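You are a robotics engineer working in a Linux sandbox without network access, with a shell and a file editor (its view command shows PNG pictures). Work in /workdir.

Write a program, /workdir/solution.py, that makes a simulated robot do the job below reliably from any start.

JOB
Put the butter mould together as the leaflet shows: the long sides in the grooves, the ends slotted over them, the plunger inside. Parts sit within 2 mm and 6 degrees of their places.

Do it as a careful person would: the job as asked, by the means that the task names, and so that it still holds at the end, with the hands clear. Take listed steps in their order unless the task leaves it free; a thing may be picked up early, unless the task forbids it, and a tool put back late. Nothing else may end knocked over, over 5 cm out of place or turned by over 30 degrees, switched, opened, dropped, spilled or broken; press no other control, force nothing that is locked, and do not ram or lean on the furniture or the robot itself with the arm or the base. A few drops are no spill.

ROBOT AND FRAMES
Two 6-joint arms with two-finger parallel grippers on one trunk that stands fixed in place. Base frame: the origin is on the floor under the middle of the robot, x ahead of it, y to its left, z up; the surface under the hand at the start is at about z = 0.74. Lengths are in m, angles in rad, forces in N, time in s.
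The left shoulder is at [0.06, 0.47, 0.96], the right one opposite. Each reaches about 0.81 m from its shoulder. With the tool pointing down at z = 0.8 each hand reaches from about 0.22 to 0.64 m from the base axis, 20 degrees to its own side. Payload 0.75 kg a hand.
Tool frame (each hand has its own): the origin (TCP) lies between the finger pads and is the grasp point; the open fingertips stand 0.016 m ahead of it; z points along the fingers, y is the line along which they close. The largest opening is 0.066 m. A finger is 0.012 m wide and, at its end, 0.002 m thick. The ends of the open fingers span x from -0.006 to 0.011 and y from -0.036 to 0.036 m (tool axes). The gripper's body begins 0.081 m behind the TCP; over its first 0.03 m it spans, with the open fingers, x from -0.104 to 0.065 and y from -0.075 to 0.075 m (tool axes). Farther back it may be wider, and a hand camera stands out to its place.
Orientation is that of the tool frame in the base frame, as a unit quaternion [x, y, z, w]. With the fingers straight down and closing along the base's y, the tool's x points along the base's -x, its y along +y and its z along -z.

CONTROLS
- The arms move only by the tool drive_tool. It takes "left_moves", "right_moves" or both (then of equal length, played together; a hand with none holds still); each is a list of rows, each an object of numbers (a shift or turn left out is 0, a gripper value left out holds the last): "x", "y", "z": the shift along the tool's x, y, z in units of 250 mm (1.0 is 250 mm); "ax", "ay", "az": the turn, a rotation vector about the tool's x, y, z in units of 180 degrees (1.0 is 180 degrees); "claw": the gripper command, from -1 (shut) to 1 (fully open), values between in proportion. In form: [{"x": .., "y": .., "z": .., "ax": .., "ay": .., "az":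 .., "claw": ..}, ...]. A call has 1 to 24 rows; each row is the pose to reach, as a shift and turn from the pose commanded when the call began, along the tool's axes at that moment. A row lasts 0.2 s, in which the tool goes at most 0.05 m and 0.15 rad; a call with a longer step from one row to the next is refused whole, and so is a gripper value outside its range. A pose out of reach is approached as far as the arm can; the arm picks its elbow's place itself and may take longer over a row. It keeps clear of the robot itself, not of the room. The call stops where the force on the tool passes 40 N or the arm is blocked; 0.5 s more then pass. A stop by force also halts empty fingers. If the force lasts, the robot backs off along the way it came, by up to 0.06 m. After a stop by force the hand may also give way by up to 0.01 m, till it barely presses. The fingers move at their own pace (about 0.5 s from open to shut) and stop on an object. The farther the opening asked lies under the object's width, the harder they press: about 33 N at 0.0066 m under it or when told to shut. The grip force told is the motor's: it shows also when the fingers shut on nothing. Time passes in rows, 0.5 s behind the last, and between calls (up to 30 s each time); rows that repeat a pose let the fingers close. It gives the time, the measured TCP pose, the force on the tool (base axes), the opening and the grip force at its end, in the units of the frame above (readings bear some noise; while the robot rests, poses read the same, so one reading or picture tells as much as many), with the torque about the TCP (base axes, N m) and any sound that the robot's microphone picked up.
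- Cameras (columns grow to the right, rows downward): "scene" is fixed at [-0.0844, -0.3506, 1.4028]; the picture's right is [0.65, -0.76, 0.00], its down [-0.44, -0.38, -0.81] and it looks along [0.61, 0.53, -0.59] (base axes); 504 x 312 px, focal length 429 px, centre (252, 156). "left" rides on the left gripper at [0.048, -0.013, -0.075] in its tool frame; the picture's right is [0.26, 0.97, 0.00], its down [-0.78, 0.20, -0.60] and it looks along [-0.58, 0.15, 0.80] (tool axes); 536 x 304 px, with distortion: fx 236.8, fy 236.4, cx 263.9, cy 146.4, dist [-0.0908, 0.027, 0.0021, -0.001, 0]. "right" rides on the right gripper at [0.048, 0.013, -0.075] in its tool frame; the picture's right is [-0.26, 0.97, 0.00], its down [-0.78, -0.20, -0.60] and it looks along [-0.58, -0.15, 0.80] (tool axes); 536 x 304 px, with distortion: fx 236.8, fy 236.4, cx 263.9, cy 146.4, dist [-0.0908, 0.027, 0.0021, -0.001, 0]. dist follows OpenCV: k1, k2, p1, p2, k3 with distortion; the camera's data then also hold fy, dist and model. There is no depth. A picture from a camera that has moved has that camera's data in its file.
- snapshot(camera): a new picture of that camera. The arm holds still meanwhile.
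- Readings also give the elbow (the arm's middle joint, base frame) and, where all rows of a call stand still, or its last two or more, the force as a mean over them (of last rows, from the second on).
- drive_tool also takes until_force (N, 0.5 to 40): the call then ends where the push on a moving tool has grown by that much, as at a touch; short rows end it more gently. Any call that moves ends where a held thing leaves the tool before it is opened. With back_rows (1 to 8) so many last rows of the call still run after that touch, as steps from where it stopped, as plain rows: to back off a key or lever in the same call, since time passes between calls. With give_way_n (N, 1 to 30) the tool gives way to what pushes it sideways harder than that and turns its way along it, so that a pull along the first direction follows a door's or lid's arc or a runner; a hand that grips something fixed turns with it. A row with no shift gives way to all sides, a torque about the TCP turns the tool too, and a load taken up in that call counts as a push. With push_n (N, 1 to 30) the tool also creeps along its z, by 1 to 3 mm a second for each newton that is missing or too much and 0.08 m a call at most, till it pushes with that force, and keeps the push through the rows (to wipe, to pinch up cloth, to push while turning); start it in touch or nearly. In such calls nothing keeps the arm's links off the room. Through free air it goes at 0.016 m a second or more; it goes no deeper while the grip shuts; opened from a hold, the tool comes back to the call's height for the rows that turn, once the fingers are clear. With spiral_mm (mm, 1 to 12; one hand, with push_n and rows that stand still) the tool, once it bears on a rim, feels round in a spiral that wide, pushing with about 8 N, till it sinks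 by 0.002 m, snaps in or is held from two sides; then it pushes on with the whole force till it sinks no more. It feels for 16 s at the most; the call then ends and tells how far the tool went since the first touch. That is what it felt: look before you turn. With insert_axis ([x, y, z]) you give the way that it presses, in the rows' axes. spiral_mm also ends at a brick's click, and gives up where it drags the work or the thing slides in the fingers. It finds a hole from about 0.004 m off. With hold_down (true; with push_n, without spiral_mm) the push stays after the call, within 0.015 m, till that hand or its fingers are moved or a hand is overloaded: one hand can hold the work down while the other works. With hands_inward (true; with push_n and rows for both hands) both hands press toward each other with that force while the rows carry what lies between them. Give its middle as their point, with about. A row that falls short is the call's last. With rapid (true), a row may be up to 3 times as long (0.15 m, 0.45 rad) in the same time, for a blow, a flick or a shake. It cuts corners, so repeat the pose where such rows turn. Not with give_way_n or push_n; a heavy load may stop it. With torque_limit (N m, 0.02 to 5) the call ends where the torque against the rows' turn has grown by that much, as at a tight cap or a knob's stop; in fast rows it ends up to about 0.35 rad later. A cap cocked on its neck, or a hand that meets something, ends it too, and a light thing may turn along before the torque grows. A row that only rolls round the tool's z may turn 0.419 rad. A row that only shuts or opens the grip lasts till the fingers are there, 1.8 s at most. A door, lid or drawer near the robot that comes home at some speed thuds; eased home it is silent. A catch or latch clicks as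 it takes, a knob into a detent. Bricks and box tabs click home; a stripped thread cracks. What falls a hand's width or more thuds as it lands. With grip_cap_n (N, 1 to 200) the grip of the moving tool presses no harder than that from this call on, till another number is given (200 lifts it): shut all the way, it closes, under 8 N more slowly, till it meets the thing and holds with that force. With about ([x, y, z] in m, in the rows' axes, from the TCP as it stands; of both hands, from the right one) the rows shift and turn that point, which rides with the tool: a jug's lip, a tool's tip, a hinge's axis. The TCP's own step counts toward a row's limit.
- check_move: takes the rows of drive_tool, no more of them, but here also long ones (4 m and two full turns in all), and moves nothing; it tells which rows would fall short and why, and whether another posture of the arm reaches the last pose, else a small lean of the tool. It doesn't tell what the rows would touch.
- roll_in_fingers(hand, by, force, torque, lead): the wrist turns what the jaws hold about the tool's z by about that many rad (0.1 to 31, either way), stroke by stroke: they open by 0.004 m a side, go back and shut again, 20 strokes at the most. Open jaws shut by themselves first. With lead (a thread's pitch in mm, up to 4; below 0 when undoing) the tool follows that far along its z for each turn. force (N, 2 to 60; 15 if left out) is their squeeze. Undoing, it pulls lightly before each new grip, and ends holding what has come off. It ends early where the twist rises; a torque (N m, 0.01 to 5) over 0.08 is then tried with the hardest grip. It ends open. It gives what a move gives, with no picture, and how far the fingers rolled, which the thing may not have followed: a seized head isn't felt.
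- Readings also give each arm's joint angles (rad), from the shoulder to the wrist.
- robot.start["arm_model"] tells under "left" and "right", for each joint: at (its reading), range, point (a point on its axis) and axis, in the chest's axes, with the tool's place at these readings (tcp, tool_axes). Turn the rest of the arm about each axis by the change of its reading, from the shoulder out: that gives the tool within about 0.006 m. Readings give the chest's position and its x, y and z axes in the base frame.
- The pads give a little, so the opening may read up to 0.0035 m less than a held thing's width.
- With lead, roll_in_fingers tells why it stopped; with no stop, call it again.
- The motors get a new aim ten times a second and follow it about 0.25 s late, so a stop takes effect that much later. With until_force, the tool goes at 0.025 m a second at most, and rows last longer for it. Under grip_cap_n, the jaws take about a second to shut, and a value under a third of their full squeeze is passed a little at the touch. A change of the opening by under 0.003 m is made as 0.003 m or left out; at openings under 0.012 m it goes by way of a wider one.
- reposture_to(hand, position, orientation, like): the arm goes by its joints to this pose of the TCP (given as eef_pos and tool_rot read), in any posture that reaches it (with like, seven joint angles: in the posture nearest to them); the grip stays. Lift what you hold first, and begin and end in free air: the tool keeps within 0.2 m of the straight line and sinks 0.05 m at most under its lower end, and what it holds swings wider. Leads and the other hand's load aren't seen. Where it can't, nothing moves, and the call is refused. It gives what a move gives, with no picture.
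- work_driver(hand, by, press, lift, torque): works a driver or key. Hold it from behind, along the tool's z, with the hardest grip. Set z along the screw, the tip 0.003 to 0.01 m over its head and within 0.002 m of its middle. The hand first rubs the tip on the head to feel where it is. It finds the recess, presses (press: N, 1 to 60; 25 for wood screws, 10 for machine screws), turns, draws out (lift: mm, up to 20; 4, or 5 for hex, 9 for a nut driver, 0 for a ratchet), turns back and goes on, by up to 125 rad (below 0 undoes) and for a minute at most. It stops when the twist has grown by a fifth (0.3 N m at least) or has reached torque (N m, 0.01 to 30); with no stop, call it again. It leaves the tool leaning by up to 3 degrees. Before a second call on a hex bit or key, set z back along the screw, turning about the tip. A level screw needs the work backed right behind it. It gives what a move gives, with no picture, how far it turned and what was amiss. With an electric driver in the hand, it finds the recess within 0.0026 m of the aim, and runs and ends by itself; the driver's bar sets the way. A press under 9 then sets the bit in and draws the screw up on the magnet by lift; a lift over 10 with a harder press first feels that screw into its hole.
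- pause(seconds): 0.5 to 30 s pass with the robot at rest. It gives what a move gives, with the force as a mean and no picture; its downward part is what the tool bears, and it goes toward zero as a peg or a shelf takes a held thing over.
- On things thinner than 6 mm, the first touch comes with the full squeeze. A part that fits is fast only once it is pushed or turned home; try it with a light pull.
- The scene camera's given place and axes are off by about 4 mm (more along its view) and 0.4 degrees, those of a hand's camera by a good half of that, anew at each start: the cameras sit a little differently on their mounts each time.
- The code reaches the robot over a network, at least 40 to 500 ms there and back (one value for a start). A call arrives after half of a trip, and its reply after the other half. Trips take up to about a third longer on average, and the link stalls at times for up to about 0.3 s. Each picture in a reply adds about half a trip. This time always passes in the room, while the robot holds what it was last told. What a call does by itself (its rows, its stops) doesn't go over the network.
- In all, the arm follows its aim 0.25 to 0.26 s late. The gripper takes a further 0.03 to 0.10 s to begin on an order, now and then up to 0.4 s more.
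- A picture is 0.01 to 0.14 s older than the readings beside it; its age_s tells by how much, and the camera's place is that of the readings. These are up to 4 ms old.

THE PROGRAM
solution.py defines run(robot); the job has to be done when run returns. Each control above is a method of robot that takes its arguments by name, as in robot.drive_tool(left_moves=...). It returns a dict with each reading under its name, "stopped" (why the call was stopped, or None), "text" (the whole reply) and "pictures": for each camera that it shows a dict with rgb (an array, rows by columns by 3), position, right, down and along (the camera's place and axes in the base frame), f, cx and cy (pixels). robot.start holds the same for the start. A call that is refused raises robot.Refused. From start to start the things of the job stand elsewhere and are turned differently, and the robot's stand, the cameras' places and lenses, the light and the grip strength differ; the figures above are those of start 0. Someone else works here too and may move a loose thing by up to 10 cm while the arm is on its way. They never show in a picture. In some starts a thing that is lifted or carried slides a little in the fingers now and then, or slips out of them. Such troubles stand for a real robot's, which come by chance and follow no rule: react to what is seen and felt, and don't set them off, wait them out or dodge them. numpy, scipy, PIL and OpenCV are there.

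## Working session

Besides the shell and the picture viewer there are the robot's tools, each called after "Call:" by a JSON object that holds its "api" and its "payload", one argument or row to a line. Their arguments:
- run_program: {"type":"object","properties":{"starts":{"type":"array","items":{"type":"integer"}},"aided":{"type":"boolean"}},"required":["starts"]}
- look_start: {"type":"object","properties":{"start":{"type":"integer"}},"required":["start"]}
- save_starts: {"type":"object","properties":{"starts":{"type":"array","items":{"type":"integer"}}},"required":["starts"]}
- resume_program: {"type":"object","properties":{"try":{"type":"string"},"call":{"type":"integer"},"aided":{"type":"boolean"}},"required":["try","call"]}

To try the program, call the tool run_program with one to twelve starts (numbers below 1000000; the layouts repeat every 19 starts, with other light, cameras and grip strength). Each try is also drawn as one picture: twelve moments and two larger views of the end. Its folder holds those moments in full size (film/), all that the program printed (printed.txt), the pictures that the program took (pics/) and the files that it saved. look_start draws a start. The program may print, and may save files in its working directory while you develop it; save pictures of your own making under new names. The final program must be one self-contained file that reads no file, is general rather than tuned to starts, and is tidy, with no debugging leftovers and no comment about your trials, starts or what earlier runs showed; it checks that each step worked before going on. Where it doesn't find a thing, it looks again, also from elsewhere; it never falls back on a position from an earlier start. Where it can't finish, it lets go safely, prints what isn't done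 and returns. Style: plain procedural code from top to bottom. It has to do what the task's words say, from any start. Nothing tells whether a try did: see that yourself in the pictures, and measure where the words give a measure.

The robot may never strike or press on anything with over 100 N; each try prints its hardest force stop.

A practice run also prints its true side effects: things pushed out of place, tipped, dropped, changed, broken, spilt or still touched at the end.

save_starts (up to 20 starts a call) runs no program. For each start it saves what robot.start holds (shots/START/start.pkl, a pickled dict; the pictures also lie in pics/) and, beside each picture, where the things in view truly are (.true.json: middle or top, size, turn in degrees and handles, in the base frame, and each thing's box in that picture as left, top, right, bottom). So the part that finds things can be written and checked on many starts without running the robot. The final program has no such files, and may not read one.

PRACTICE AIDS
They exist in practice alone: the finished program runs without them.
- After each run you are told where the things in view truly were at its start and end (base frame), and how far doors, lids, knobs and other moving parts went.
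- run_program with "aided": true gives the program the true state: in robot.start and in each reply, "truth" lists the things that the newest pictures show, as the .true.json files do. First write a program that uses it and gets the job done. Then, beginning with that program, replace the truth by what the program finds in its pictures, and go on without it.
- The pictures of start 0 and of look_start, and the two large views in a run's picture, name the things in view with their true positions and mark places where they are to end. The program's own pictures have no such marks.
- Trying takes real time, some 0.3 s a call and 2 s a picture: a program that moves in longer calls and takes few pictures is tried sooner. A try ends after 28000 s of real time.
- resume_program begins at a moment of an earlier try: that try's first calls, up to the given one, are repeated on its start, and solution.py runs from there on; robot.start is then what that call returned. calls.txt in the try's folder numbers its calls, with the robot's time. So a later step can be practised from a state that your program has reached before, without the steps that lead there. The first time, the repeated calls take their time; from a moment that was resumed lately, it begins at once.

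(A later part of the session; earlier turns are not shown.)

```bash
cd /workdir; cat src/p1.py src/p2.py
```

```text
"""Puts the butter mould together: long sides, ends, plunger.

The parts are found by colour and then measured by fitting their edges in the hand cameras' pictures. The same
measurements calibrate the arms. The left hand does all the fitting; what it can't reach is brought to it first.
Poses are 4x4 matrices in the robot's base frame. A part's frame has its origin in the middle of its underside,
x along its length and z up.
"""
from itertools import combinations, product

import cv2
import numpy as np
from numpy.linalg import inv, norm
from scipy.spatial import cKDTree
from scipy.spatial.transform import Rotation

MM = 0.001
DEG = np.pi / 180
TABLE_Z = 0.74


# ---------------------------------------------------------------- poses

def shift(x=0.0, y=0.0, z=0.0):
    pose = np.eye(4)
    pose[:3, 3] = x, y, z
    return pose


def turn(axis, angle):
    i, j = {"x": (1, 2), "y": (2, 0), "z": (0, 1)}[axis]
    pose = np.eye(4)
    pose[i, i] = pose[j, j] = np.cos(angle)
    pose[j, i] = np.sin(angle)
    pose[i, j] = -pose[j, i]
    return pose


def from_vector(vector):
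    """The pose of a shift and a rotation vector."""
    pose = shift(*vector[:3])
    pose[:3, :3] = Rotation.from_rotvec(vector[3:]).as_matrix()
    return pose


def to_vector(pose):
    return np.r_[pose[:3, 3], Rotation.from_matrix(pose[:3, :3]).as_rotvec()]


def carry(pose, points):
    return points @ pose[:3, :3].T + pose[:3, 3]


def on_table(x, y, yaw):
    return shift(x, y, TABLE_Z) @ turn("z", yaw)


def yaw_of(pose):
    return np.arctan2(pose[1, 0], pose[0, 0])


def wrap(angle, period=2 * np.pi):
    return (angle + period / 2) % period - period / 2


def apart(a, b):
    """Distance and angle between two poses."""
    vector = to_vector(inv(a) @ b)
    return norm(vector[:3]), norm(vector[3:])


def spread_of(*deviations):
    return np.diag(np.square(np.hstack(deviations)))


HALF_TURN = turn("z", np.pi)
ACROSS = turn("z", np.pi / 2)
POINT_DOWN = turn("x", np.pi)


# ---------------------------------------------------------------- shapes of the things

TABLE, WOOD, BLOCK, GROOVE = range(4)
THICK = 10 * MM
BASE_TOP = 22 * MM
GROOVE_Y, GROOVE_WIDTH, GROOVE_LENGTH, GROOVE_DEPTH = 33.1 * MM, 11.1 * MM, 152.5 * MM, 7 * MM
NOTCH_X = 55 * MM
LONG_LENGTH, LONG_HEIGHT = 149.6 * MM, 60 * MM
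END_LENGTH, END_HEIGHT = 112 * MM, 52.6 * MM
PLUNGER_LENGTH, PLUNGER_WIDTH, STEM, KNOB = 99 * MM, 55 * MM, 18 * MM, 29 * MM
RACK_Y, RACK_FLOOR = 28 * MM, 8 * MM


def box(x0, x1, y0, y1, z0, z1):
    return np.array([[x0, y0, z0], [x1, y1, z1]])


def corners(block):
    return np.array([[x, y, z] for x in block[:, 0] for y in block[:, 1] for z in block[:, 2]])


def box_edges(block):
    points = corners(block)
    return [(points[i], points[i + step]) for step in (1, 2, 4) for i in range(8) if not i & step]


def make_shape(edges, boxes, stuff):
    """A shape is points along its edges, for fitting, and boxes of some stuff, for what hides what."""
    points, tangents = [], []
    for a, b in edges:
        count = int(norm(b - a) / (MM if abs(norm(b - a) - THICK) < MM else 2 * MM))
        points += [a + (b - a) * i / count for i in range(1, count)]
        tangents += [(b - a) / norm(b - a)] * max(count - 1, 0)
    return {"points": np.array(points), "tangents": np.array(tangents), "boxes": np.array(boxes),
            "stuff": np.array(stuff)}


def join(*parts):
    """One shape out of (shape, pose) pairs that stand square to each other."""
    return {"points": np.vstack([carry(pose, shape["points"]) for shape, pose in parts]),
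            "tangents": np.vstack([shape["tangents"] @ pose[:3, :3].T for shape, pose in parts]),
            "boxes": np.vstack([np.sort(carry(pose, shape["boxes"]), axis=1) for shape, pose in parts]),
            "stuff": np.concatenate([shape["stuff"] for shape, _ in parts])}


def middle_of(shape):
    return (shape["boxes"][:, 0].min(0) + shape["boxes"][:, 1].max(0)) / 2


def heights(shape, pose):
    return carry(pose, np.vstack([corners(block) for block in shape["boxes"]]))[:, 2]


def resting(shape, turned, height=0.0):
    """The shape's pose when it is turned like this, with its middle over the origin and its foot at the height."""
    return shift(*-carry(turned, middle_of(shape))[:2], height - heights(shape, turned).min()) @ turned


def board_shape(length, height, notch_x, notches_up):
    """A board on its edge, with two chamfered notches."""
    half, gap, lead, floor, neck = length / 2, 5.55 * MM, 7.2 * MM, height - 26.8 * MM, height - 3 * MM
    outline = [(-half, 0), (half, 0), (half, height)]
    for x in (notch_x, -notch_x):
        outline += [(x + lead, height), (x + gap, neck), (x + gap, floor), (x - gap, floor), (x - gap, neck),
                    (x - lead, height)]
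    outline = np.array(outline + [(-half, height)])
    faces = [np.insert(outline, 1, y, axis=1) for y in (-THICK / 2, THICK / 2)]
    edges = [pair for face in faces for pair in zip(face, np.roll(face, 1, axis=0))] + list(zip(*faces))
    spans = [(-half, half, floor)]
    for side, top in ((gap, neck), (lead, height)):
        spans += [(-half, -notch_x - side, top), (side - notch_x, notch_x - side, top), (notch_x + side, half, top)]
    boxes = [box(x0, x1, -THICK / 2, THICK / 2, 0, top) for x0, x1, top in spans]
    shape = make_shape(edges, boxes, [WOOD] * len(boxes))
    return shape if notches_up else join((shape, shift(z=height) @ turn("x", np.pi)))


def base_shape(open_grooves):
    slab = box(-94.3 * MM, 94.3 * MM, -66.8 * MM, 66.8 * MM, 0, BASE_TOP)
    grooves = [box(-GROOVE_LENGTH / 2, GROOVE_LENGTH / 2, y - GROOVE_WIDTH / 2, y + GROOVE_WIDTH / 2,
                   BASE_TOP - MM, BASE_TOP + 0.02 * MM) for y in open_grooves]
    rims = [(a, b) for groove in grooves for a, b in box_edges(groove) if min(a[2], b[2]) > BASE_TOP]
    return make_shape(box_edges(slab) + rims, [slab] + grooves, [WOOD] + [GROOVE] * len(grooves))


def plunger_shape():
    plate = box(-PLUNGER_LENGTH / 2, PLUNGER_LENGTH / 2, -PLUNGER_WIDTH / 2, PLUNGER_WIDTH / 2, 0, THICK)
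    boxes = [plate]
    for radius, z0, z1 in ((STEM / 2, THICK, 67 * MM), (KNOB / 2, 67 * MM, 85 * MM)):
        for a, b in ((0.97, 0.35), (0.73, 0.73), (0.35, 0.97)):
            boxes.append(box(-a * radius, a * radius, -b * radius, b * radius, z0, z1))
    return make_shape(box_edges(plate), boxes, [WOOD] * len(boxes))


def block_shape():
    slab = box(-45 * MM, 45 * MM, -50 * MM, 50 * MM, 0, 20 * MM)
    return make_shape(box_edges(slab), [slab], [BLOCK])


SHAPES = {"long": board_shape(LONG_LENGTH, LONG_HEIGHT, NOTCH_X, True),
          "end": board_shape(END_LENGTH, END_HEIGHT, 33.5 * MM, False),
          "plunger": plunger_shape(),
          "block": block_shape()}

# The plunger's knob, a short cylinder with a domed top, as points on its surface.
KNOB_PROFILE = [(15, 66)] + [(15 * np.cos(angle), 79 + 8.5 * np.sin(angle)) for angle in np.arange(0, 80, 10) * DEG]
KNOB_POINTS = MM * np.array([(radius * np.cos(angle), radius * np.sin(angle), z)
                             for radius, z in KNOB_PROFILE for angle in np.arange(0, 360, 7.5) * DEG])

# One finger as convex hulls in the tool frame, y counted outward from its pad.
FINGER = [MM * np.array(hull) for hull in (
    [(8.3, 0.2, 16.6), (-1.9, 0.1, 15.7), (6, 2, 16), (-5.8, 2.5, 15.9), (-25.2, 6.6, -48.9), (16.4, 23, -28.5),
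     (2.8, 25.8, -24.8), (11.2, 1.3, -22.6)],
    [(17.3, 3.8, -43.8), (25, 6, -45), (27, 7, -52), (-5.6, 7.3, -45.9), (14, 25, -33), (18.1, 25, -34.2),
     (26.9, 25.8, -46.6), (27.2, 26, -52.4), (-13.5, 24.8, -38.4)],
    [(27, 7, -52), (27.7, 25.6, -53.3), (10.4, 3.2, -73.8), (12.5, 29.2, -65.3), (-24.6, 6.3, -50.5),
     (-7.3, 1.5, -71.4)])]
FINGERTIP = 16 * MM
FINGER_POINTS = np.vstack([np.linspace(a, b, 12) for hull in FINGER for a, b in combinations(hull, 2)])
BODY_POINTS = np.vstack([np.linspace(a, b, 25) for a, b in
                         combinations(corners(MM * box(-104, 65, -75, 75, -111, -81)), 2)])


def hand_points(tool, opening):
    fingers = [(FINGER_POINTS + [0, opening / 2, 0]) * [1, side, 1] for side in (1, -1)]
    return carry(tool, np.vstack(fingers + [BODY_POINTS]))


def inside(points, bodies):
    """Which of the points lie in one of the (shape, pose) bodies."""
    hit = np.zeros(len(points), bool)
    for shape, pose in bodies:
        local = carry(inv(pose), points)[:, None]
        hit |= ((local > shape["boxes"][:, 0] - MM) & (local < shape["boxes"][:, 1] + MM)).all(2).any(1)
    return hit


def collides(points, bodies):
    return points[:, 2].min() < TABLE_Z - 2 * MM or inside(points, bodies).any()


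# ---------------------------------------------------------------- pictures

def camera_pose(picture):
    pose = shift(*picture["position"])
    pose[:3, :3] = Rotation.from_matrix(np.array([picture[k] for k in ("right", "down", "along")]).T).as_matrix()
    return pose


def make_view(picture):
    """The picture without distortion, with its colours sorted into table, wood and draining block."""
    rgb = np.asarray(picture["rgb"], np.float32)
    focal, centre = picture["f"], np.array([picture["cx"], picture["cy"]]) - 0.5
    valid = np.ones(rgb.shape[:2], np.float32)
    if "dist" in picture:
        pad = np.array([32, 16])
        old = np.array([[focal, 0, centre[0]], [0, picture["fy"], centre[1]], [0, 0, 1]])
        centre = centre + pad
        new = np.array([[focal, 0, centre[0]], [0, focal, centre[1]], [0, 0, 1]])
        size = (rgb.shape[1] + 2 * int(pad[0]), rgb.shape[0] + 2 * int(pad[1]))
        maps = cv2.initUndistortRectifyMap(old, np.array(picture["dist"], float), None, new, size, cv2.CV_32FC1)
        rgb = np.clip(cv2.remap(rgb, *maps, cv2.INTER_CUBIC, borderMode=cv2.BORDER_REPLICATE), 0, 255)
        valid = cv2.remap(valid, *maps, cv2.INTER_NEAREST)
    smooth = cv2.GaussianBlur(rgb, (0, 0), 0.8) + 4
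    red, green, blue = smooth.transpose(2, 0, 1)
    greenish = (green ** 2 > 1.25 * red * blue) & (green > 0.92 * red) & (green > 50)
    table = np.median(smooth[greenish], axis=0) if greenish.sum() > 300 else np.array([112.0, 126.0, 98.0])
    level = np.log(smooth / table).astype(np.float32)
    light, warm, yellow = level.mean(2), level[..., 0] - level[..., 1], level[..., 1] - level[..., 2]
    block = (warm > 0.38) & (warm - 0.6 * yellow > 0.42) & (light < -0.25)
    soft = np.log((cv2.GaussianBlur(rgb, (0, 0), 0.6) + 20) / (table + 16))
    return {"focal": focal, "centre": centre, "valid": valid > 0, "light": light,
            "table": (abs(warm) < 0.11) & (yellow > -0.13) & (light > -1.0),
            "wood": (warm > 0.2) & (yellow > 0.03) & (light > -1.3) & ~block,
            "block": block,
            "linear": ((cv2.GaussianBlur(rgb, (0, 0), 0.5) / table) ** 2.2).astype(np.float32),
            "tones": np.dstack([soft.mean(2), 2.5 * (soft[..., 0] - soft[..., 1]),
                                soft[..., 1] - soft[..., 2]]).astype(np.float32)}


def project(view, points):
    return view["focal"] * points[..., :2] / np.maximum(points[..., 2:], 4 * MM) + view["centre"]


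def rays_of(view, pixels):
    return np.c_[(pixels - view["centre"]) / view["focal"], np.ones(len(pixels))]


def grow(mask, pixels):
    kernel = cv2.getStructuringElement(cv2.MORPH_ELLIPSE, (2 * pixels + 1,) * 2)
    return cv2.dilate(mask.astype(np.uint8), kernel) > 0


def fill_hull(canvas, pixels, value):
    hull = cv2.convexHull(np.round(np.clip(pixels, -4000, 4000) * 8).astype(np.int32))
    cv2.fillConvexPoly(canvas, hull, int(value), shift=3)


def draw_fingers(view, tool, opening, hulls=FINGER):
    """Where the fingers are in the picture; tool is in the camera's frame."""
    canvas = np.zeros(view["valid"].shape, np.uint8)
    for hull in hulls:
        for side in (1, -1):
            fill_hull(canvas, project(view, carry(tool, (hull + [0, opening / 2, 0]) * [1, side, 1])), 1)
    return canvas > 0


def hide_fingers(view, tool, opening, margin=4):
    plain = (view["wood"] & (view["light"] > -0.9)) | (view["table"] & (view["light"] > -0.5))
    fingers = grow(draw_fingers(view, tool, opening), margin) & ~plain
    view["valid"] = view["valid"] & ~grow(cv2.morphologyEx(fingers.astype(np.uint8), cv2.MORPH_OPEN, None), 1)


def find_camera_offset(view, mount, opening):
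    """How far the camera sits off its given place, across its view, from where the fingertips show."""
    dark = cv2.GaussianBlur(np.clip((-0.75 - view["light"]) * 4, -1, 1), (0, 0), 0.7)
    tips = np.arange(dark.shape[0])[:, None] < 0.62 * dark.shape[0]
    near = grow(draw_fingers(view, inv(mount), opening, FINGER[:1]), 25) & tips & view["valid"]

    def misfit(offset):
        mask = draw_fingers(view, inv(mount @ shift(*offset)), opening, FINGER[:2])
        rim = near & grow(~mask, 7)
        return 3 * (norm(offset) / MM) ** 2 + dark[rim & grow(mask, 7) & ~mask].sum() - dark[rim & mask].sum()

    best = np.zeros(2)
    for step, count in ((MM, 6), (0.25 * MM, 3)):
        best = min((best + step * (np.array(cell) - count) for cell in np.ndindex((2 * count + 1,) * 2)), key=misfit)
    return best


def draw_shape(view, shape, pose):
    """The shape's stuff in each pixel; pose is in the camera's frame."""
    canvas = np.zeros(view["valid"].shape, np.uint8)
    for i in np.argsort(shape["stuff"] != BLOCK, kind="stable"):
        points = carry(pose, corners(shape["boxes"][i]))
        if points[:, 2].min() > 10 * MM:
            fill_hull(canvas, project(view, points), shape["stuff"][i])
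    return canvas


def knob_outline(view, pose):
    """The plunger as a shape whose only edge is its knob's outline in this view."""
    pixels = project(view, carry(pose, KNOB_POINTS)).astype(np.float32)
    ring = KNOB_POINTS[cv2.convexHull(pixels, returnPoints=False)[:, 0]]
    tangents = np.roll(ring, -1, axis=0) - np.roll(ring, 1, axis=0)
    return {"points": ring, "tangents": tangents / norm(tangents, axis=1, keepdims=True),
            "boxes": SHAPES["plunger"]["boxes"][:1], "stuff": np.array([WOOD])}


def cast(rays, bodies):
    """Depth, stuff and face of what each ray of the camera meets first among the (shape, pose) bodies."""
    depth, stuff, face = np.full(len(rays), 9.0), np.full(len(rays), TABLE), np.zeros(len(rays), int)
    rows = np.arange(len(rays))
    for number, (shape, pose) in enumerate(bodies):
        way = rays @ pose[:3, :3]
        way[abs(way) < 1e-9] = 1e-9
        steps = (shape["boxes"] - inv(pose)[:3, 3])[:, :, None] / way
        enter, leave = np.minimum(steps[:, 0], steps[:, 1]), np.maximum(steps[:, 0], steps[:, 1]).min(2)
        reach = enter.max(2)
        reach[(reach > leave) | (reach < 0)] = 9.0
        first = reach.argmin(0)
        closer = reach[first, rows] < depth
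        depth[closer] = reach[first, rows][closer]
        stuff[closer] = shape["stuff"][first][closer]
        face[closer] = 1 + 3 * number + enter[first, rows].argmax(1)[closer]
    return depth, stuff, face


# ---------------------------------------------------------------- fitting a shape's edges

# How light, warmth and yellowness change across an edge from one stuff to another.
TONES = {TABLE: np.array([0, 0, 0]), WOOD: np.array([0, 1, 0.2]), BLOCK: np.array([-0.8, 1.1, 0]),
         GROOVE: np.array([-1.2, 0.7, -0.2])}


def edge_normals(view, points, tangents):
    along = project(view, points + 0.1 * MM * tangents) - project(view, points)
    length = norm(along, axis=1)
    return along[:, ::-1] * [1, -1] / (length[:, None] + 1e-12), length * 20


def visible_edges(view, shape, pose, others):
    """The edge points that show, the change of tone expected across each (0 if unknown) and their weights."""
    points = carry(pose, shape["points"])
    pixels = project(view, points)
    height, width = view["valid"].shape
    chosen = np.flatnonzero((points[:, 2] > 0.02) & (pixels > 1).all(1) & (pixels < [width - 2, height - 2]).all(1))
    column, row = np.round(pixels[chosen]).astype(int).T
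    chosen = chosen[~grow(~view["valid"], 2)[row, column]]
    bodies = [(shape, pose)] + others
    chosen = chosen[cast(rays_of(view, pixels[chosen]), bodies)[0] > points[chosen, 2] - 0.7 * MM]
    normals, spacing = edge_normals(view, points[chosen], shape["tangents"][chosen] @ pose[:3, :3].T)
    beside = [cast(rays_of(view, pixels[chosen] + step * normals), bodies) for step in (-3, -0.4, 0.4, 3)]
    stuff, face = np.array([hit[1] for hit in beside]), np.array([hit[2] for hit in beside])
    tones = np.array([TONES[k] for k in range(4)])
    change = tones[stuff[2]] - tones[stuff[1]]
    change /= norm(change, axis=1, keepdims=True) + 1e-9
    outline = stuff[1] != stuff[2]
    crowded = (stuff[0] != stuff[1]) | (stuff[2] != stuff[3])
    creased = (face[0] != face[1]) | (face[2] != face[3])
    weights = np.minimum(spacing / 3, 1) * np.where(outline, 1, 0.5)
    weights *= np.select([crowded | (creased & ~outline), creased], [0.15, 0.35], 1)
    weights *= np.where((stuff[1] == WOOD) | (stuff[2] == WOOD), 1, 0.4)
    return chosen, change, weights


def match_edges(view, pixels, normals, change, reach):
    """How far along its normal each edge point finds an edge in the picture, and how clear that edge is."""
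    steps = np.arange(-reach - 3.5, reach + 3.6, 0.5)
    line = pixels[:, None] + steps[:, None] * normals[:, None]
    sideways = normals[:, None, ::-1] * [1, -1]

    def profile(image):
        spots = [(line + k * sideways).astype(np.float32) for k in (-1, 0, 1)]
        return sum(cv2.remap(image, s[..., 0], s[..., 1], cv2.INTER_LINEAR, borderMode=cv2.BORDER_REPLICATE)
                   for s in spots) / 3

    tones = profile(view["tones"])
    slope = np.roll(tones, -2, 1) - np.roll(tones, 2, 1)
    signed = (slope * change[:, None]).sum(2)
    strength = np.where(change.any(1)[:, None], signed, norm(slope, axis=2))
    strength[profile((~view["valid"]).astype(np.float32)) > 0] = 0
    peaks = (strength >= np.roll(strength, 1, 1)) & (strength > np.roll(strength, -1, 1)) & (abs(steps) <= reach)
    merit = peaks * np.clip(strength, 0, 0.35) * np.exp(-0.5 * (steps / (0.7 * reach)) ** 2)
    rows, best = np.arange(len(pixels)), np.clip(merit.argmax(1), 7, len(steps) - 8)
    # The place itself comes from linear light, in which blur doesn't shift an edge.
    window = best[:, None] + np.arange(-4, 5)
    colours = profile(view["linear"])[rows[:, None], window]
    rise = np.maximum((np.diff(colours, axis=1) * (colours[:, -1:] - colours[:, :1])).sum(2), 0) + 1e-12
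    offset = (rise * (steps[window[:, 1:]] - 0.25)).sum(1) / rise.sum(1)
    return offset, np.clip((strength[rows, best] - 0.04) / 0.1, 0, 1) * (merit.max(1) > 0)


def fit_edges(view, shape, guess, spread, others, reaches=(10, 10, 7, 5, 4, 3, 2.5), start=None):
    """Fits the shape's pose in the camera's frame. spread is the guess's covariance, in the shape's own axes.
    In the result, "match" is the share of edges that agree; in "even" short edges count as much as long ones."""
    pose, prior = guess if start is None else start, inv(spread)
    for step, reach in enumerate(reaches):
        if step % 2 == 0:
            chosen, change, weights = visible_edges(view, shape, pose, others)
            if weights.sum() < 3:
                return {"pose": guess, "support": 0.0, "match": 0.0, "even": 0.0, "spread": spread}
        local = shape["points"][chosen]
        pixels = project(view, carry(pose, local))
        normals, _ = edge_normals(view, carry(pose, local), shape["tangents"][chosen] @ pose[:3, :3].T)
        offset, clear = match_edges(view, pixels, normals, change, reach)
        found = pixels + offset[:, None] * normals
        for _ in range(3):
            points = carry(pose, local)
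            error = ((project(view, points) - found) * normals).sum(1)
            pull = np.c_[normals, -(normals * points[:, :2]).sum(1) / points[:, 2]] * view["focal"] / points[:, 2:]
            pull = pull @ pose[:3, :3]
            jacobian = np.c_[pull, np.cross(local, pull)]
            trust = weights * clear / (1 + (error / (0.22 * reach)) ** 2)
            information = jacobian.T @ (jacobian * trust[:, None]) + prior
            gradient = jacobian.T @ (trust * error) + prior @ to_vector(inv(guess) @ pose)
            pose = pose @ from_vector(-np.linalg.solve(information, gradient))
    agrees = weights * (clear > 0.3) * (abs(error) < np.maximum(1, 0.45 * MM * view["focal"] / points[:, 2]))
    outline = weights * np.where(change.any(1), 1, 0.3)
    direction = abs(shape["tangents"][chosen]).argmax(1)
    even = outline / (np.bincount(direction, outline)[direction] + 5)
    return {"pose": pose, "support": agrees.sum(), "spread": inv(information),
            "match": np.average(agrees > 0, weights=outline), "even": np.average(agrees > 0, weights=even)}


# ---------------------------------------------------------------- finding a shape by its colours

def colour_evidence(view, others):
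    """Per stuff, how much each pixel speaks for it. Known wood tells nothing; a known block counts as table."""
    drawn = np.array([draw_shape(view, shape, pose) for shape, pose in others] + [np.zeros_like(view["valid"])])
    usable, backdrop = view["valid"] & np.isin(drawn, (TABLE, BLOCK)).all(0), (drawn == BLOCK).any(0)
    table, wood, block = (mask * usable.astype(np.float32) for mask in (
        view["table"] | (backdrop & ~view["wood"]), view["wood"], view["block"] & ~backdrop))
    pale = usable * (view["light"] > 0.1) * (1 - wood) * (1 - table)
    dark = usable * (view["light"] < -0.6) * (1 - table)
    return {TABLE: 0.6 * table - wood - block, WOOD: wood - table - pale - 0.4 * block,
            BLOCK: block + 0.3 * (dark - block) - table - pale - 0.4 * wood, GROOVE: dark - table - pale}


def slide_shape(view, evidence, shape, pose, reach):
    """Slides the shape's outline over the picture; gives the best score (1 at most) and its shift in pixels."""
    drawn = draw_shape(view, shape, pose)
    if not drawn.any():
        return -1.0, np.zeros(2)
    border = int(np.clip(7 * MM * view["focal"] / pose[2, 3], 2, 9))
    x, y, width, height = cv2.boundingRect(drawn)
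    x, y = x - border, y - border
    width, height = width + 2 * border, height + 2 * border
    drawn = np.pad(drawn, border)[y + border:y + border + height, x + border:x + border + width]
    total, pad = 0, reach + border
    for stuff, image in evidence.items():
        stencil = (grow(drawn, border) & (drawn == TABLE) if stuff == TABLE else drawn == stuff).astype(np.float32)
        if stencil.any():
            area = np.pad(image.astype(np.float32), pad)[y + border:, x + border:]
            total = total + cv2.matchTemplate(area[:height + 2 * reach, :width + 2 * reach], stencil, cv2.TM_CCORR)
    _, best, _, place = cv2.minMaxLoc(total)
    return best / (0.6 * grow(drawn, border).sum() + 0.4 * np.count_nonzero(drawn)), np.array(place) - reach


def drop_to_height(view, camera, pixels, height):
    rays = rays_of(view, np.atleast_2d(pixels)) @ camera[:3, :3].T
    return camera[:3, 3] + rays * ((height - camera[2, 3]) / np.minimum(rays[:, 2], -0.05))[:, None]


def search_near(view, camera, evidence, shape, seed, yaws, reach):
    """The best (score, pose) of the shape, resting like seed and turned by one of the yaws, near the seed."""
    middle, best = carry(seed, middle_of(shape)), (-1.0, seed)
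    for yaw in yaws:
        pose = shift(*middle) @ turn("z", yaw) @ shift(*-middle) @ seed
        score, moved = slide_shape(view, evidence, shape, inv(camera) @ pose, reach)
        if score > best[0]:
            pixel = project(view, carry(inv(camera), middle)) + moved
            best = (score, shift(*drop_to_height(view, camera, pixel, middle[2])[0] - middle) @ pose)
    return best


def search_table(view, camera, shape, others, rest=np.eye(4)):
    """Likely poses of the shape anywhere on the table, the best first. rest is how it lies there."""
    evidence = colour_evidence(view, others)
    things = (evidence[WOOD] > 0.5) | (evidence[BLOCK] > 0.5)
    things = cv2.morphologyEx(things.astype(np.uint8), cv2.MORPH_OPEN, np.ones((2, 2)))
    rows, columns = np.nonzero(things & grow(view["table"], 6))
    spots = drop_to_height(view, camera, np.c_[columns, rows], TABLE_Z + 0.02)[:, :2]
    spots = spots[(spots > [0.18, -0.6]).all(1) & (spots < [0.85, 0.9]).all(1)]
    seeds = []
    while len(spots) > 15 and len(seeds) < 24:
        sample = spots[::len(spots) // 200 + 1]
        near = norm(sample[:, None] - spots, axis=2) < 0.06
        seeds.append(spots[near[near.sum(1).argmax()]].mean(0))
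        spots = spots[norm(spots - seeds[-1], axis=1) > 0.07]
    found = []
    for x, y in seeds:
        seed = on_table(x, y, 0) @ rest
        scale = view["focal"] / norm(seed[:3, 3] - camera[:3, 3])
        found.append(search_near(view, camera, evidence, shape, seed, np.arange(0, 360, 15) * DEG,
                                 int(0.06 * scale) + 2) + (scale,))
    found = sorted(found, key=lambda item: -item[0])[:4]
    found = [search_near(view, camera, evidence, shape, pose, np.arange(-12, 13, 4) * DEG, int(0.015 * scale) + 2)
             for _, pose, scale in found]
    return sorted(found, key=lambda item: -item[0])
```

```bash
cd /workdir; cat src/p3.py
```

```text
# ---------------------------------------------------------------- the arms

SHOULDER = {"left": np.array([0.06, 0.47, 0.96]), "right": np.array([0.06, -0.47, 0.96])}
UPPER_ARM, FOREARM, HAND = 0.30594, 0.3, 0.2
REACH, WIDEST = 0.59, 66 * MM
TRAVEL_Z = 0.92

# What an arm's readings are off by: each joint's fixed offset, each joint's play (which changes with the posture),
# and the camera's mount. The last six belong to the thing that the arm is measuring itself against.
OFFSET, PLAY, MOUNT, ANCHOR = (slice(i, i + 6) for i in (0, 6, 12, 18))
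PLAY_SPREAD = np.array([4, 4, 4, 5, 5, 5]) * 0.001


def tool_at(hand, joints):
    return (shift(*SHOULDER[hand]) @ turn("z", joints[0]) @ turn("y", joints[1]) @ shift(z=UPPER_ARM)
            @ turn("y", joints[2]) @ shift(z=FOREARM) @ turn("z", joints[3]) @ turn("y", joints[4])
            @ turn("z", joints[5]) @ shift(z=HAND))


def wrist_of(hand, tool):
    return tool[:3, 3] - HAND * tool[:3, 2] - SHOULDER[hand]


def joints_for(hand, tool, reach=0.605):
    """The joint angles for a tool pose; one that is too far out is drawn in level."""
    x, y, z = wrist_of(hand, tool)
    out = min(np.hypot(x, y), np.sqrt(reach ** 2 - z ** 2))
    elbow = np.arccos((out ** 2 + z ** 2 - UPPER_ARM ** 2 - FOREARM ** 2) / (2 * UPPER_ARM * FOREARM))
    shoulder = np.arctan2(out, z) - np.arctan2(FOREARM * np.sin(elbow), UPPER_ARM + FOREARM * np.cos(elbow))
    waist = np.arctan2(y, x)
    rest = inv(turn("z", waist) @ turn("y", shoulder + elbow)) @ tool
    return np.r_[waist, shoulder, elbow, Rotation.from_matrix(rest[:3, :3]).as_euler("ZYZ")]


def read_tool(reply, hand):
    tool = shift(*reply[hand + "_eef_pos"])
    tool[:3, :3] = Rotation.from_quat(reply[hand + "_tool_rot"]).as_matrix()
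    return tool


def home_of(robot, hand):
    """A pose up and back on the hand's own side, out of the scene camera's way."""
    shoulder = SHOULDER[hand]
    camera_outside = robot.start["pictures"]["scene"]["position"][1] / shoulder[1] > 1
    swing = -80 * DEG * np.sign(shoulder[1]) * camera_outside
    return shift(*shoulder) @ turn("z", swing) @ shift(0.27, 0, 0.04) @ HALF_TURN @ POINT_DOWN


def make_arm(robot, hand):
    picture, tool = robot.start["pictures"][hand], read_tool(robot.start, hand)
    joints, opening = joints_for(hand, tool), robot.start[hand + "_grip_width"]
    mount, errors = inv(tool) @ camera_pose(picture), np.zeros(24)
    errors[MOUNT][:2] = find_camera_offset(make_view(picture), mount, opening)
    spread = spread_of([2.5 * DEG] * 6, PLAY_SPREAD, [0.8 * MM, 0.8 * MM, 2 * MM], [0.25 * DEG] * 3, [1] * 6)
    return {"robot": robot, "hand": hand, "mount": mount, "opening": opening, "joints": joints, "goal": joints,
            "aim": joints, "side": np.zeros(6), "trim": np.zeros(6), "miss": np.zeros(6),
            "errors": errors, "spread": spread, "anchor": None, "seen_at": joints, "home": home_of(robot, hand)}


def play_kept(arm, joints):
    """How much of the play in the last picture is still there at these joint angles."""
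    return np.exp(-norm(joints - arm["seen_at"]) / 0.6)


def reading_error(arm, joints):
    return arm["errors"][OFFSET] + play_kept(arm, joints) * arm["errors"][PLAY]


def true_tool(arm, which="joints"):
    """Where the tool truly is or, for "goal", where it was last sent."""
    return tool_at(arm["hand"], arm[which] + reading_error(arm, arm[which]))


def true_mount(arm):
    return arm["mount"] @ from_vector(arm["errors"][MOUNT])


def true_camera(arm):
    return true_tool(arm) @ true_mount(arm)


def goal_for(arm, tool):
    """What the joints have to read for the tool to truly be at this pose."""
    joints = joints_for(arm["hand"], tool, REACH + 3 * MM)
    return joints - reading_error(arm, joints - reading_error(arm, joints))


def trailing(arm, joints):
    """By how much the command has to lead the joints: gravity's sag, and friction against the last motion."""
    out = norm(wrist_of(arm["hand"], tool_at(arm["hand"], joints))[:2])
    sag = np.array([0, -43 * out, -9, 0, 0, 0])
    friction = np.array([4, 25 * out, 7, 2.5, 2.5, 4.5])
    return 0.001 * (sag + friction * arm["side"]) + arm["trim"]


def take_readings(arm, reply):
    arm["joints"] = joints_for(arm["hand"], read_tool(reply, arm["hand"]))
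    arm["opening"] = reply[arm["hand"] + "_grip_width"]
    if reply["stopped"]:
        arm["goal"] = arm["aim"] = arm["joints"]
        raise RuntimeError(f"the {arm['hand']} arm was stopped: {reply['stopped']}")


def drive(arm, goals, opening=None):
    """Leads the joints through the goals, one row each, or more where the step is long."""
    hand, aims = arm["hand"], [arm["aim"]]
    for goal in goals:
        arm["side"] = np.where(abs(goal - arm["goal"]) > 0.0002, np.sign(goal - arm["goal"]), arm["side"])
        arm["goal"] = goal
        last, aim = aims[-1], goal + trailing(arm, goal)
        distance, angle = apart(tool_at(hand, last), tool_at(hand, aim))
        count = int(max(distance / 0.035, angle / 0.11, abs(aim - last).max() / 0.12)) + 1
        aims += list(np.linspace(last, aim, count + 1)[1:])
    grip = {} if opening is None else {"claw": float(2 * opening / WIDEST - 1)}
    for first in range(1, len(aims), 24):
        origin = inv(tool_at(hand, arm["aim"]))
        steps = [to_vector(origin @ tool_at(hand, aim)) / np.repeat([0.25, np.pi], 3) for aim in aims[first:][:24]]
        rows = [dict(zip(("x", "y", "z", "ax", "ay", "az"), step.tolist()), **grip) for step in steps]
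        reply = arm["robot"].drive_tool(**{hand + "_moves": rows})
        arm["aim"] = aims[first + len(rows) - 1]
        take_readings(arm, reply)


def straight(arm, start, end, step):
    """Goals along the straight line between two tool poses."""
    vector = to_vector(inv(start) @ end)
    count = int(max(norm(vector[:3]), 0.1 * norm(vector[3:])) / step) + 1
    return [goal_for(arm, start @ from_vector(vector * i / count)) for i in range(1, count + 1)]


def move(arm, *tools, step=15 * MM):
    """Takes the tool through these poses on straight lines."""
    poses = (true_tool(arm, "goal"),) + tools
    drive(arm, [goal for start, end in zip(poses, tools) for goal in straight(arm, start, end, step)])


def raised(tool, height):
    return shift(z=max(height - tool[2, 3], 0)) @ tool


def travel(arm, tool, opening=None):
    """Up, across over everything on the table, and down to the pose."""
    start, over = true_tool(arm, "goal"), raised(tool, TRAVEL_Z)
    up = straight(arm, start, raised(start, TRAVEL_Z), 25 * MM)
    drive(arm, up + [goal_for(arm, over)] + straight(arm, over, tool, 25 * MM), opening)


def settle(arm, tool, back=(0, 0, 25 * MM), swing=1.0):
    """Comes to the pose from so far back with every joint moving, always the same way, so that friction acts
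    the same. At full swing the run-up begins about 15 mm aside."""
    goal = goal_for(arm, tool)
    run_up = goal_for(arm, shift(*back) @ tool) - goal + swing * np.array([20, 9, -20, 25, 15, 30]) * 0.001
    arm["trim"] = np.clip(arm["trim"] + 0.35 * arm["miss"], -0.03, 0.03)
    drive(arm, [goal + run_up * share for share in (1, 1, 1, 0.8, 0.6, 0.45, 0.3, 0.2, 0.1, 0, 0, 0, 0)])
    arm["miss"] = goal - arm["joints"]


def set_fingers(arm, opening):
    """Opens or shuts the fingers with the arm's command left as it is."""
    rows = [{"claw": float(2 * opening / WIDEST - 1)}] * 3
    take_readings(arm, arm["robot"].drive_tool(**{arm["hand"] + "_moves": rows}))


def relax(arm, lift=0.0):
    """Takes the load off a hand that presses on something, without moving it more than by the lift."""
    arm["goal"], arm["side"] = arm["joints"], np.zeros(6)
    drive(arm, [goal_for(arm, shift(z=lift) @ true_tool(arm)) if lift else arm["joints"]])


def renew_aim(arm):
    """Sends the arm, in free air, to where it is already aimed, so that its command is known exactly again."""
    tool = tool_at(arm["hand"], arm["aim"])
    take_readings(arm, arm["robot"].reposture_to(hand=arm["hand"], position=tool[:3, 3].tolist(),
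                                                 orientation=Rotation.from_matrix(tool[:3, :3]).as_quat().tolist()))
    arm["trim"] = arm["miss"] = np.zeros(6)


def park(arm):
    if apart(true_tool(arm), arm["home"])[0] > 0.04:
        travel(arm, arm["home"])
        renew_aim(arm)


# ---------------------------------------------------------------- what is where

def make_things():
    """Each thing's pose is given in the frame of what it is on: the table (None), another thing or a camera.
    A part that is "astray" has fallen or is in the other hand, and may be at any height and tilt."""
    things = {name: {"kind": kind, "on": None, "pose": None} for name, kind in
              (("base", "base"), ("long rack", "block"), ("end rack", "block"), ("plunger", "plunger"))}
    for kind, (number, side) in product(("long", "end"), ((1, 1), (2, -1))):
        things[f"{kind} {number}"] = {"kind": kind, "on": kind + " rack", "pose": shift(0, side * RACK_Y, RACK_FLOOR)}
    return {name: dict(thing, astray=False, last_seen=None, tries=0, pinches=0) for name, thing in things.items()}


def pose_of(cell, name):
    thing = cell["things"][name]
    if thing["on"] in cell["arms"]:
        return true_camera(cell["arms"][thing["on"]]) @ thing["pose"]
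    return thing["pose"] if thing["on"] is None else pose_of(cell, thing["on"]) @ thing["pose"]


def things_on(cell, holder):
    return [name for name, thing in cell["things"].items() if thing["on"] == holder and thing["pose"] is not None]


def put_on(cell, name, holder, pose, astray=False):
    """Notes that the thing is at this pose now, on that holder."""
    if holder in cell["arms"]:
        pose = inv(true_camera(cell["arms"][holder])) @ pose
    elif holder:
        pose = inv(pose_of(cell, holder)) @ pose
    cell["things"][name].update(on=holder, pose=pose, astray=astray)
    drop_anchor(cell["arms"].values(), name)


def drop_anchor(arms, name):
    for arm in arms:
        if arm["anchor"] == name:
            arm["anchor"] = None


def forget(cell, name):
    """Notes that the thing has to be looked for."""
    thing = cell["things"][name]
    if cell["things"].get(thing["on"], thing)["pose"] is not None:
        thing["last_seen"] = pose_of(cell, name)
    thing.update(on=None, pose=None)


def lose(cell, name):
    """Gives up on a thing that doesn't show as expected: first on what stood on it, the next time on itself."""
    for part in things_on(cell, name) or [name]:
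        forget(cell, part)
    drop_anchor(cell["arms"].values(), name)
    raise RuntimeError(f"the {name} isn't as it was")


def is_part(thing):
    return thing["kind"] not in ("base", "block")


def lost_parts(cell):
    return [name for name, thing in cell["things"].items() if is_part(thing) and thing["pose"] is None]


def fallen_on_base(cell):
    """The fallen parts that lie where the mould is to be."""
    def in_mould(name):
        points = carry(inv(pose_of(cell, "base")) @ pose_of(cell, name), shape_of(cell, name)["points"])
        return (abs(points[:, :2]) < [80 * MM, 58 * MM]).all(1).any()

    return [name for name in things_on(cell, None) if cell["things"][name]["astray"] and in_mould(name)]


def shape_of(cell, name, without=None):
    """The thing's shape together with what stands on it."""
    kind = cell["things"][name]["kind"]
    load = [cell["things"][other] for other in things_on(cell, name) if other != without]
    if kind == "base":
        filled = [np.sign(thing["pose"][1, 3]) for thing in load if thing["kind"] == "long"]
        own = base_shape([side * GROOVE_Y for side in (1, -1) if side not in filled])
    else:
        own = SHAPES[kind]
    return join((own, np.eye(4)), *[(SHAPES[thing["kind"]], thing["pose"]) for thing in load])


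def bodies_around(cell, name, frame=np.eye(4)):
    """All else that is known, as (shape, pose in that frame)."""
    names = [other for holder in (None, "left", "right") for other in things_on(cell, holder) if other != name]
    return [(shape_of(cell, other, name), inv(frame) @ pose_of(cell, other)) for other in names]


def clearance(cell, name, pose):
    """How far the thing would be, at this pose, from all else that is known."""
    own = cKDTree(carry(pose, shape_of(cell, name)["points"][::5])[:, :2])
    return min((own.query(carry(body, shape["points"][::5])[:, :2])[0].min()
                for shape, body in bodies_around(cell, name)), default=1.0)


def other_arm(cell, arm):
    return cell["arms"]["right" if arm["hand"] == "left" else "left"]


# ---------------------------------------------------------------- looking

def take_view(cell, arm):
    picture = arm["robot"].snapshot(camera=arm["hand"])["pictures"][arm["hand"]]
    arm["joints"] = joints_for(arm["hand"], camera_pose(picture) @ inv(arm["mount"]))
    kept = np.ones(24)
    kept[PLAY] = play_kept(arm, arm["joints"])
    arm["errors"] *= kept
    arm["spread"] *= np.outer(kept, kept)
    arm["spread"][PLAY, PLAY] += spread_of(PLAY_SPREAD) * (1.1 - kept[PLAY] ** 2)
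    arm["seen_at"] = arm["joints"]
    view, other = make_view(picture), other_arm(cell, arm)
    hide_fingers(view, inv(true_mount(arm)), arm["opening"])
    if apart(true_tool(arm), true_tool(other))[0] < 0.18:
        hide_fingers(view, inv(true_camera(arm)) @ true_tool(other), other["opening"], 20)
    return view


def loosen(cell, arm, name, distance, angle):
    """Lets the arm's next measurements find the thing about that far from where it was."""
    if arm["anchor"] != name:
        arm["spread"][ANCHOR], arm["spread"][:, ANCHOR], arm["anchor"] = 0, 0, name
        arm["spread"][ANCHOR, ANCHOR] = spread_of(0, 0, 0.2 * MM, 0.05 * DEG, 0.05 * DEG, 0)
    free = cell["things"][name]["astray"]
    arm["spread"][ANCHOR, ANCHOR] += spread_of(distance, distance, free * distance, [free * angle] * 2, angle)


def expected_sight(arm, errors, pose):
    """The thing's pose in the camera's frame, given the arm's errors, and how it changes with each of them."""
    def sight(errors):
        tool = tool_at(arm["hand"], arm["joints"] + errors[OFFSET] + errors[PLAY])
        return inv(tool @ arm["mount"] @ from_vector(errors[MOUNT])) @ pose @ from_vector(errors[ANCHOR])

    seen = sight(errors)
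    return seen, np.array([to_vector(inv(seen) @ sight(errors + nudge)) for nudge in 1e-6 * np.eye(24)]).T / 1e-6


def calibrate(arm, thing, fit):
    """A Kalman update of the arm's errors and of the thing's pose from where the picture shows the thing."""
    errors = arm["errors"]
    for _ in range(3):
        seen, slope = expected_sight(arm, errors, thing["pose"])
        spread = slope @ arm["spread"] @ slope.T
        gain = arm["spread"] @ slope.T @ inv(spread)
        errors = arm["errors"] + gain @ (to_vector(inv(seen) @ fit["pose"]) + slope @ (errors - arm["errors"]))
    rest = np.eye(24) - gain @ slope
    arm["spread"] = rest @ arm["spread"] @ rest.T + gain @ fit["spread"] @ gain.T
    pose = thing["pose"] @ from_vector(errors[ANCHOR])
    thing["pose"] = pose if thing["astray"] else pose @ shift(z=TABLE_Z - pose[2, 3])
    arm["errors"] = np.r_[errors[:ANCHOR.start], np.zeros(6)]


def centre_fingers(arm, point):
    """A Kalman update of the camera's mount from a point, in the camera's frame, midway between the fingers."""
    def aside(errors):
        return carry(arm["mount"] @ from_vector(errors[MOUNT]), point)[1]

    slope = np.array([aside(arm["errors"] + nudge) - aside(arm["errors"]) for nudge in 1e-6 * np.eye(24)]) / 1e-6
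    gain = arm["spread"] @ slope / (slope @ arm["spread"] @ slope + (0.2 * MM) ** 2)
    gain[ANCHOR] = 0
    arm["errors"] = arm["errors"] - gain * aside(arm["errors"])
    rest = np.eye(24) - np.outer(gain, slope)
    arm["spread"] = rest @ arm["spread"] @ rest.T + np.outer(gain, gain) * (0.2 * MM) ** 2


def fit_thing(cell, arm, view, name, start=None):
    """Fits a thing with all that stands on it. While fallen parts may cover the base, only its outline counts."""
    if name == "base" and lost_parts(cell) + fallen_on_base(cell):
        view = dict(view, valid=view["valid"] & grow(view["table"], 14))
    guess, slope = expected_sight(arm, arm["errors"], cell["things"][name]["pose"])
    spread = slope @ arm["spread"] @ slope.T
    fit = fit_edges(view, shape_of(cell, name), guess, spread, bodies_around(cell, name, true_camera(arm)),
                    start=start)
    off = to_vector(inv(guess) @ fit["pose"])
    fit["surprise"] = np.sqrt(off @ inv(spread) @ off)
    fit["merit"] = fit["match"] * (fit["support"] > 20 and fit["surprise"] < 5)
    return fit


def sight(cell, arm, view, name):
    """Measures a thing on the table in this view, also if it has been moved. Tells whether it was found."""
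    thing, camera, shape = cell["things"][name], true_camera(arm), shape_of(cell, name)
    drop_anchor([other_arm(cell, arm)], name)
    if arm["anchor"] != name:
        loosen(cell, arm, name, 8 * MM, (4 if thing["astray"] else 2) * DEG)
    before, spread, others = thing["pose"], arm["spread"].copy(), bodies_around(cell, name, camera)
    fit = fit_thing(cell, arm, view, name)
    if fit["merit"] < 0.87:
        near = search_near(view, camera, colour_evidence(view, others), shape, before, np.arange(-12, 13, 4) * DEG, 50)
        fit = max(fit, fit_thing(cell, arm, view, name, inv(camera) @ near[1]), key=lambda fit: fit["merit"])
    if fit["merit"] < 0.8:
        loosen(cell, arm, name, *((20 * MM, 15 * DEG) if thing["astray"] else (0.2, 1.0)))
        rest = shift(*-carry(before, middle_of(shape))[:2], -TABLE_Z) @ before
        for _, pose in [near] + search_table(view, camera, shape, others, rest)[:2]:
            thing["pose"] = pose if pose[:3, 0] @ before[:3, 0] > 0 else pose @ HALF_TURN
            elsewhere = fit_thing(cell, arm, view, name)
            if elsewhere["merit"] > max(0.75, fit["merit"] + 0.1):
                fit = elsewhere
                break
        else:
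            thing["pose"], arm["spread"] = before, spread
    if fit["merit"] > 0.55:
        calibrate(arm, thing, fit)
    return fit["merit"] > 0.55


def measure_part(cell, arm, view, name, spread, slides, pivot=np.eye(4)):
    """Fits one part by itself, in the camera's frame: where it should be or, if that is clearly better, after one
    of the slides. The spread and the slides are given in the pivot's frame."""
    camera, shape = true_camera(arm), SHAPES[cell["things"][name]["kind"]]
    expected, others = inv(camera) @ pose_of(cell, name), bodies_around(cell, name, camera)
    axes = np.kron(np.eye(2), pivot[:3, :3])
    axes[:3, 3:] = np.cross(pivot[:3, 3], pivot[:3, :3].T).T
    stay = fit_edges(view, shape, expected, axes @ spread @ axes.T, others, (5, 4, 3, 2.5))
    if stay["even"] < 0.87:
        loose = axes @ (spread + spread_of(1.5 * MM, 0, 4 * MM, 0.5 * DEG, 3 * DEG, 0.3 * DEG)) @ axes.T
        best = max((fit_edges(view, shape, expected @ pivot @ slide @ inv(pivot), loose, others) for slide in slides),
                   key=lambda fit: fit["even"])
        if best["even"] > max(stay["even"] + 0.15, 0.75) and best["support"] > stay["support"]:
            return dict(best, slid=True)
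    return dict(stay, slid=False)


def search_upright(cell, view, camera, name, least_match=0.75):
    """Looks in this view for a thing that stands anywhere on the table. Gives its pose, or None."""
    shape, others, last = shape_of(cell, name), bodies_around(cell, name, camera), cell["things"][name]["last_seen"]
    for score, pose in search_table(view, camera, shape, others)[:2]:
        reach = max(3, 4 * MM * view["focal"] / norm(pose[:3, 3] - camera[:3, 3]))
        fit = fit_edges(view, shape, inv(camera) @ pose, spread_of(0.01, 0.01, 0.003, 0.02, 0.02, 0.1), others,
                        (reach, reach, 3, 2.5, 2))
        if score > 0.35 and fit["match"] > least_match:
            pose, known = camera @ fit["pose"], 0 if last is None else yaw_of(last)
            return on_table(*pose[:2, 3], known + wrap(yaw_of(pose) - known, np.pi))
    return None


def ways_to_lie(kind):
    """How a fallen part may have come to rest: (roll, pitch, height of its foot)."""
    if kind == "plunger":
        ways = [(0, 0, 0), (102, 0, 0), (0, 118, 0), (25, 0, 0), (0, 20, 0), (75, 0, 0), (0, 0, 22), (102, 0, 22),
                (0, 0, 72), (20, 0, 55), (0, 15, 55)]
    else:
        ways = [(90, 0, 0), (90, 0, 22), (90, 0, 72), (90, 15, 0), (90, -15, 0), (0, 0, 8), (0, 15, 8), (30, 0, 0),
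                (60, 0, 0), (120, 0, 0), (150, 0, 0)]
    return [resting(SHAPES[kind], turn("y", pitch * DEG) @ turn("x", roll * DEG), height * MM)
            for roll, pitch, height in ways]


def toppled(kind, pose):
    """Where a board that stood at this pose lies if it has fallen over on the base. No colour shows it there."""
    flat = resting(SHAPES[kind], turn("x", np.pi / 2), BASE_TOP)
    spot = on_table(*pose[:2, 3], yaw_of(pose))
    return [spot @ shift(y=y * MM) @ flat for y in range(-45, 46, 10) if kind != "plunger"]


def search_astray(cell, view, camera, name, hints):
    """Looks in this view for a part that may lie anywhere and anyhow, also at the poses hinted at. Gives the
    likeliest pose, or None."""
    kind = cell["things"][name]["kind"]
    shape, others = SHAPES[kind], bodies_around(cell, name, camera)
    starts = [item for rest in ways_to_lie(kind) for item in search_table(view, camera, shape, others, rest)[:2]]
    starts = [pose for score, pose in starts if score > 0.3] + hints
    for thing in cell["things"].values():
        if thing["kind"] == kind and thing["last_seen"] is not None:
            starts += [thing["last_seen"]] + toppled(kind, thing["last_seen"])
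    overturn = shift(*middle_of(shape)) @ turn("x", np.pi) @ shift(*-middle_of(shape))
    evidence, found = colour_evidence(view, others), []
    for start, flip in product(starts, [np.eye(4)] if kind == "plunger" else [np.eye(4), overturn]):
        fit = {"pose": inv(camera) @ start @ flip}
        for reaches in ((10, 10, 7, 5), (5, 4, 3, 2.5)):
            fit = fit_edges(view, shape, fit["pose"], spread_of([10 * MM] * 3, [10 * DEG] * 3), others, reaches)
        pose = camera @ fit["pose"]
        foot = heights(shape, pose).min() - TABLE_Z
        rests = abs(foot) < 10 * MM or (0 < foot < 0.09 and clearance(cell, name, pose) < 30 * MM)
        buried = inside(carry(fit["pose"], (shape["points"] + middle_of(shape)) / 2), others).mean() > 0.4
        if rests and not buried and fit["even"] > 0.65 and fit["support"] > 20:
            colours = slide_shape(view, evidence, shape, fit["pose"], 1)[0]
            found.append((fit["even"] + fit["match"] + colours + min(fit["support"], 60) / 100, pose))
    return max(found, key=lambda item: item[0])[1] if found else None


def survey(cell, names):
    """Looks for these things with the scene camera."""
    for arm in cell["arms"].values():
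        park(arm)
    picture = cell["robot"].snapshot(camera="scene")["pictures"]["scene"]
    view = make_view(picture)
    for name in names:
        pose = search_upright(cell, view, camera_pose(picture), name, 0.55)
        if pose is not None:
            put_on(cell, name, None, pose)


def facing(arm, pose):
    """The pose, or the same turned by half, whichever has its x axis toward the arm's shoulder."""
    return pose if pose[:2, 0] @ (SHOULDER[arm["hand"]] - pose[:3, 3])[:2] > 0 else pose @ HALF_TURN


def reaches(arm, tool, rise=0.0):
    return norm(wrist_of(arm["hand"], shift(z=rise) @ tool)) < REACH


def strain(arm, tool):
    """How near the pose takes the arm to the end of its reach or of a wrist joint's range: 1 at the very end."""
    roll, bend, spin = joints_for(arm["hand"], tool)[3:]
    out = norm(wrist_of(arm["hand"], tool))
    return max(abs(out - 0.39) / (REACH - 0.39), abs(roll) / 2.8, abs(bend - 1.2) / 0.9, abs(spin) / 2.8)


def viewpoint(arm, point, heading, distance):
    """A tool pose that shows the point clear of the fingers, from the heading's side as far as the arm allows."""
    x, y, _ = SHOULDER[arm["hand"]] - point
    for share in (1, 0.75, 0.5, 0.25, 0):
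        for lean in np.arange(0, 46 - 30 * share, 5) * DEG:
            tool = turn("z", np.arctan2(y, x) + share * wrap(heading - np.arctan2(y, x))) @ POINT_DOWN
            tool = tool @ turn("y", -lean)
            tool[:3, 3] = point - carry(tool @ arm["mount"], distance * np.array([0, -0.18, 0.984]))
            if reaches(arm, tool):
                return tool
    return tool


def view_from_above(cell, arm, point, distance, swing=0.0):
    """Takes a picture of the point, from the shoulder's side or so far round from there."""
    x, y, _ = SHOULDER[arm["hand"]] - point
    laden = bool(things_on(cell, arm["hand"]))
    park(other_arm(cell, arm))
    travel(arm, viewpoint(arm, point, np.arctan2(y, x) + swing, max(distance, 0.31 * laden)), None if laden else WIDEST)
    return take_view(cell, arm)


def nearest_arm(cell, point):
    return cell["arms"]["left" if point[1] > 0 else "right"]


def search_around(cell, name, point, distance, swing, hints):
    """Looks for the thing in a picture of this point. Gives its pose, or None."""
    arm = nearest_arm(cell, point)
    view = view_from_above(cell, arm, np.array(point), distance, swing)
    if is_part(cell["things"][name]):
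        return search_astray(cell, view, true_camera(arm), name, hints)
    return search_upright(cell, view, true_camera(arm), name)


def alike(shape, a, b):
    """Whether two poses put the shape in about the same place, whichever way round."""
    middle = middle_of(shape)
    return norm(carry(a, middle) - carry(b, middle)) < 25 * MM and abs(np.diag(inv(a) @ b)).min() > 0.9


def locate(cell, name):
    """If the thing's place isn't known, looks for it where it was last and then all over the table. Other parts'
    edges and the leaflet's drawings can look like it, so a find has to be borne out from another side."""
    thing, shape = cell["things"][name], shape_of(cell, name)
    if thing["pose"] is not None:
        return
    stops = [(x, y, 0.36, 0) for x, y in ((0.5, 0.15), (0.52, 0.55), (0.55, -0.15), (0.34, 0.3), (0.34, -0.05),
                                          (0.6, 0.35), (0.34, 0.62))]
    if thing["last_seen"] is not None:
        stops = [(*thing["last_seen"][:2, 3], 0.27, swing) for swing in (0, 0.9, -0.9)] + stops
    for x, y, distance, swing in stops:
        pose = search_around(cell, name, (x, y, TABLE_Z + 0.05), distance, swing, [])
        for other_side in [side for side in (0.9, -0.9, 0) if side != swing and pose is not None]:
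            again = search_around(cell, name, carry(pose, middle_of(shape)), 0.27, other_side, [pose])
            if again is not None and alike(shape, pose, again):
                put_on(cell, name, None, again, astray=is_part(thing))
                say("NOTE found", name, fmt(again))
                return
            pose = pose if again is None else again
    raise RuntimeError(f"the {name} wasn't found")


def look_at(cell, arm, name):
    """Measures a thing with the hand's camera and gives the view. Looks again, also from elsewhere, if need be."""
    for swing, distance in ((0, 0.24), (0.7, 0.3), (-0.7, 0.3), (0, 0.24)):
        expected = carry(pose_of(cell, name), middle_of(shape_of(cell, name)))
        view = view_from_above(cell, arm, expected, distance, swing)
        found = sight(cell, arm, view, name)
        if found and norm(carry(pose_of(cell, name), middle_of(shape_of(cell, name))) - expected) < 20 * MM:
            return view
    return lose(cell, name)
```

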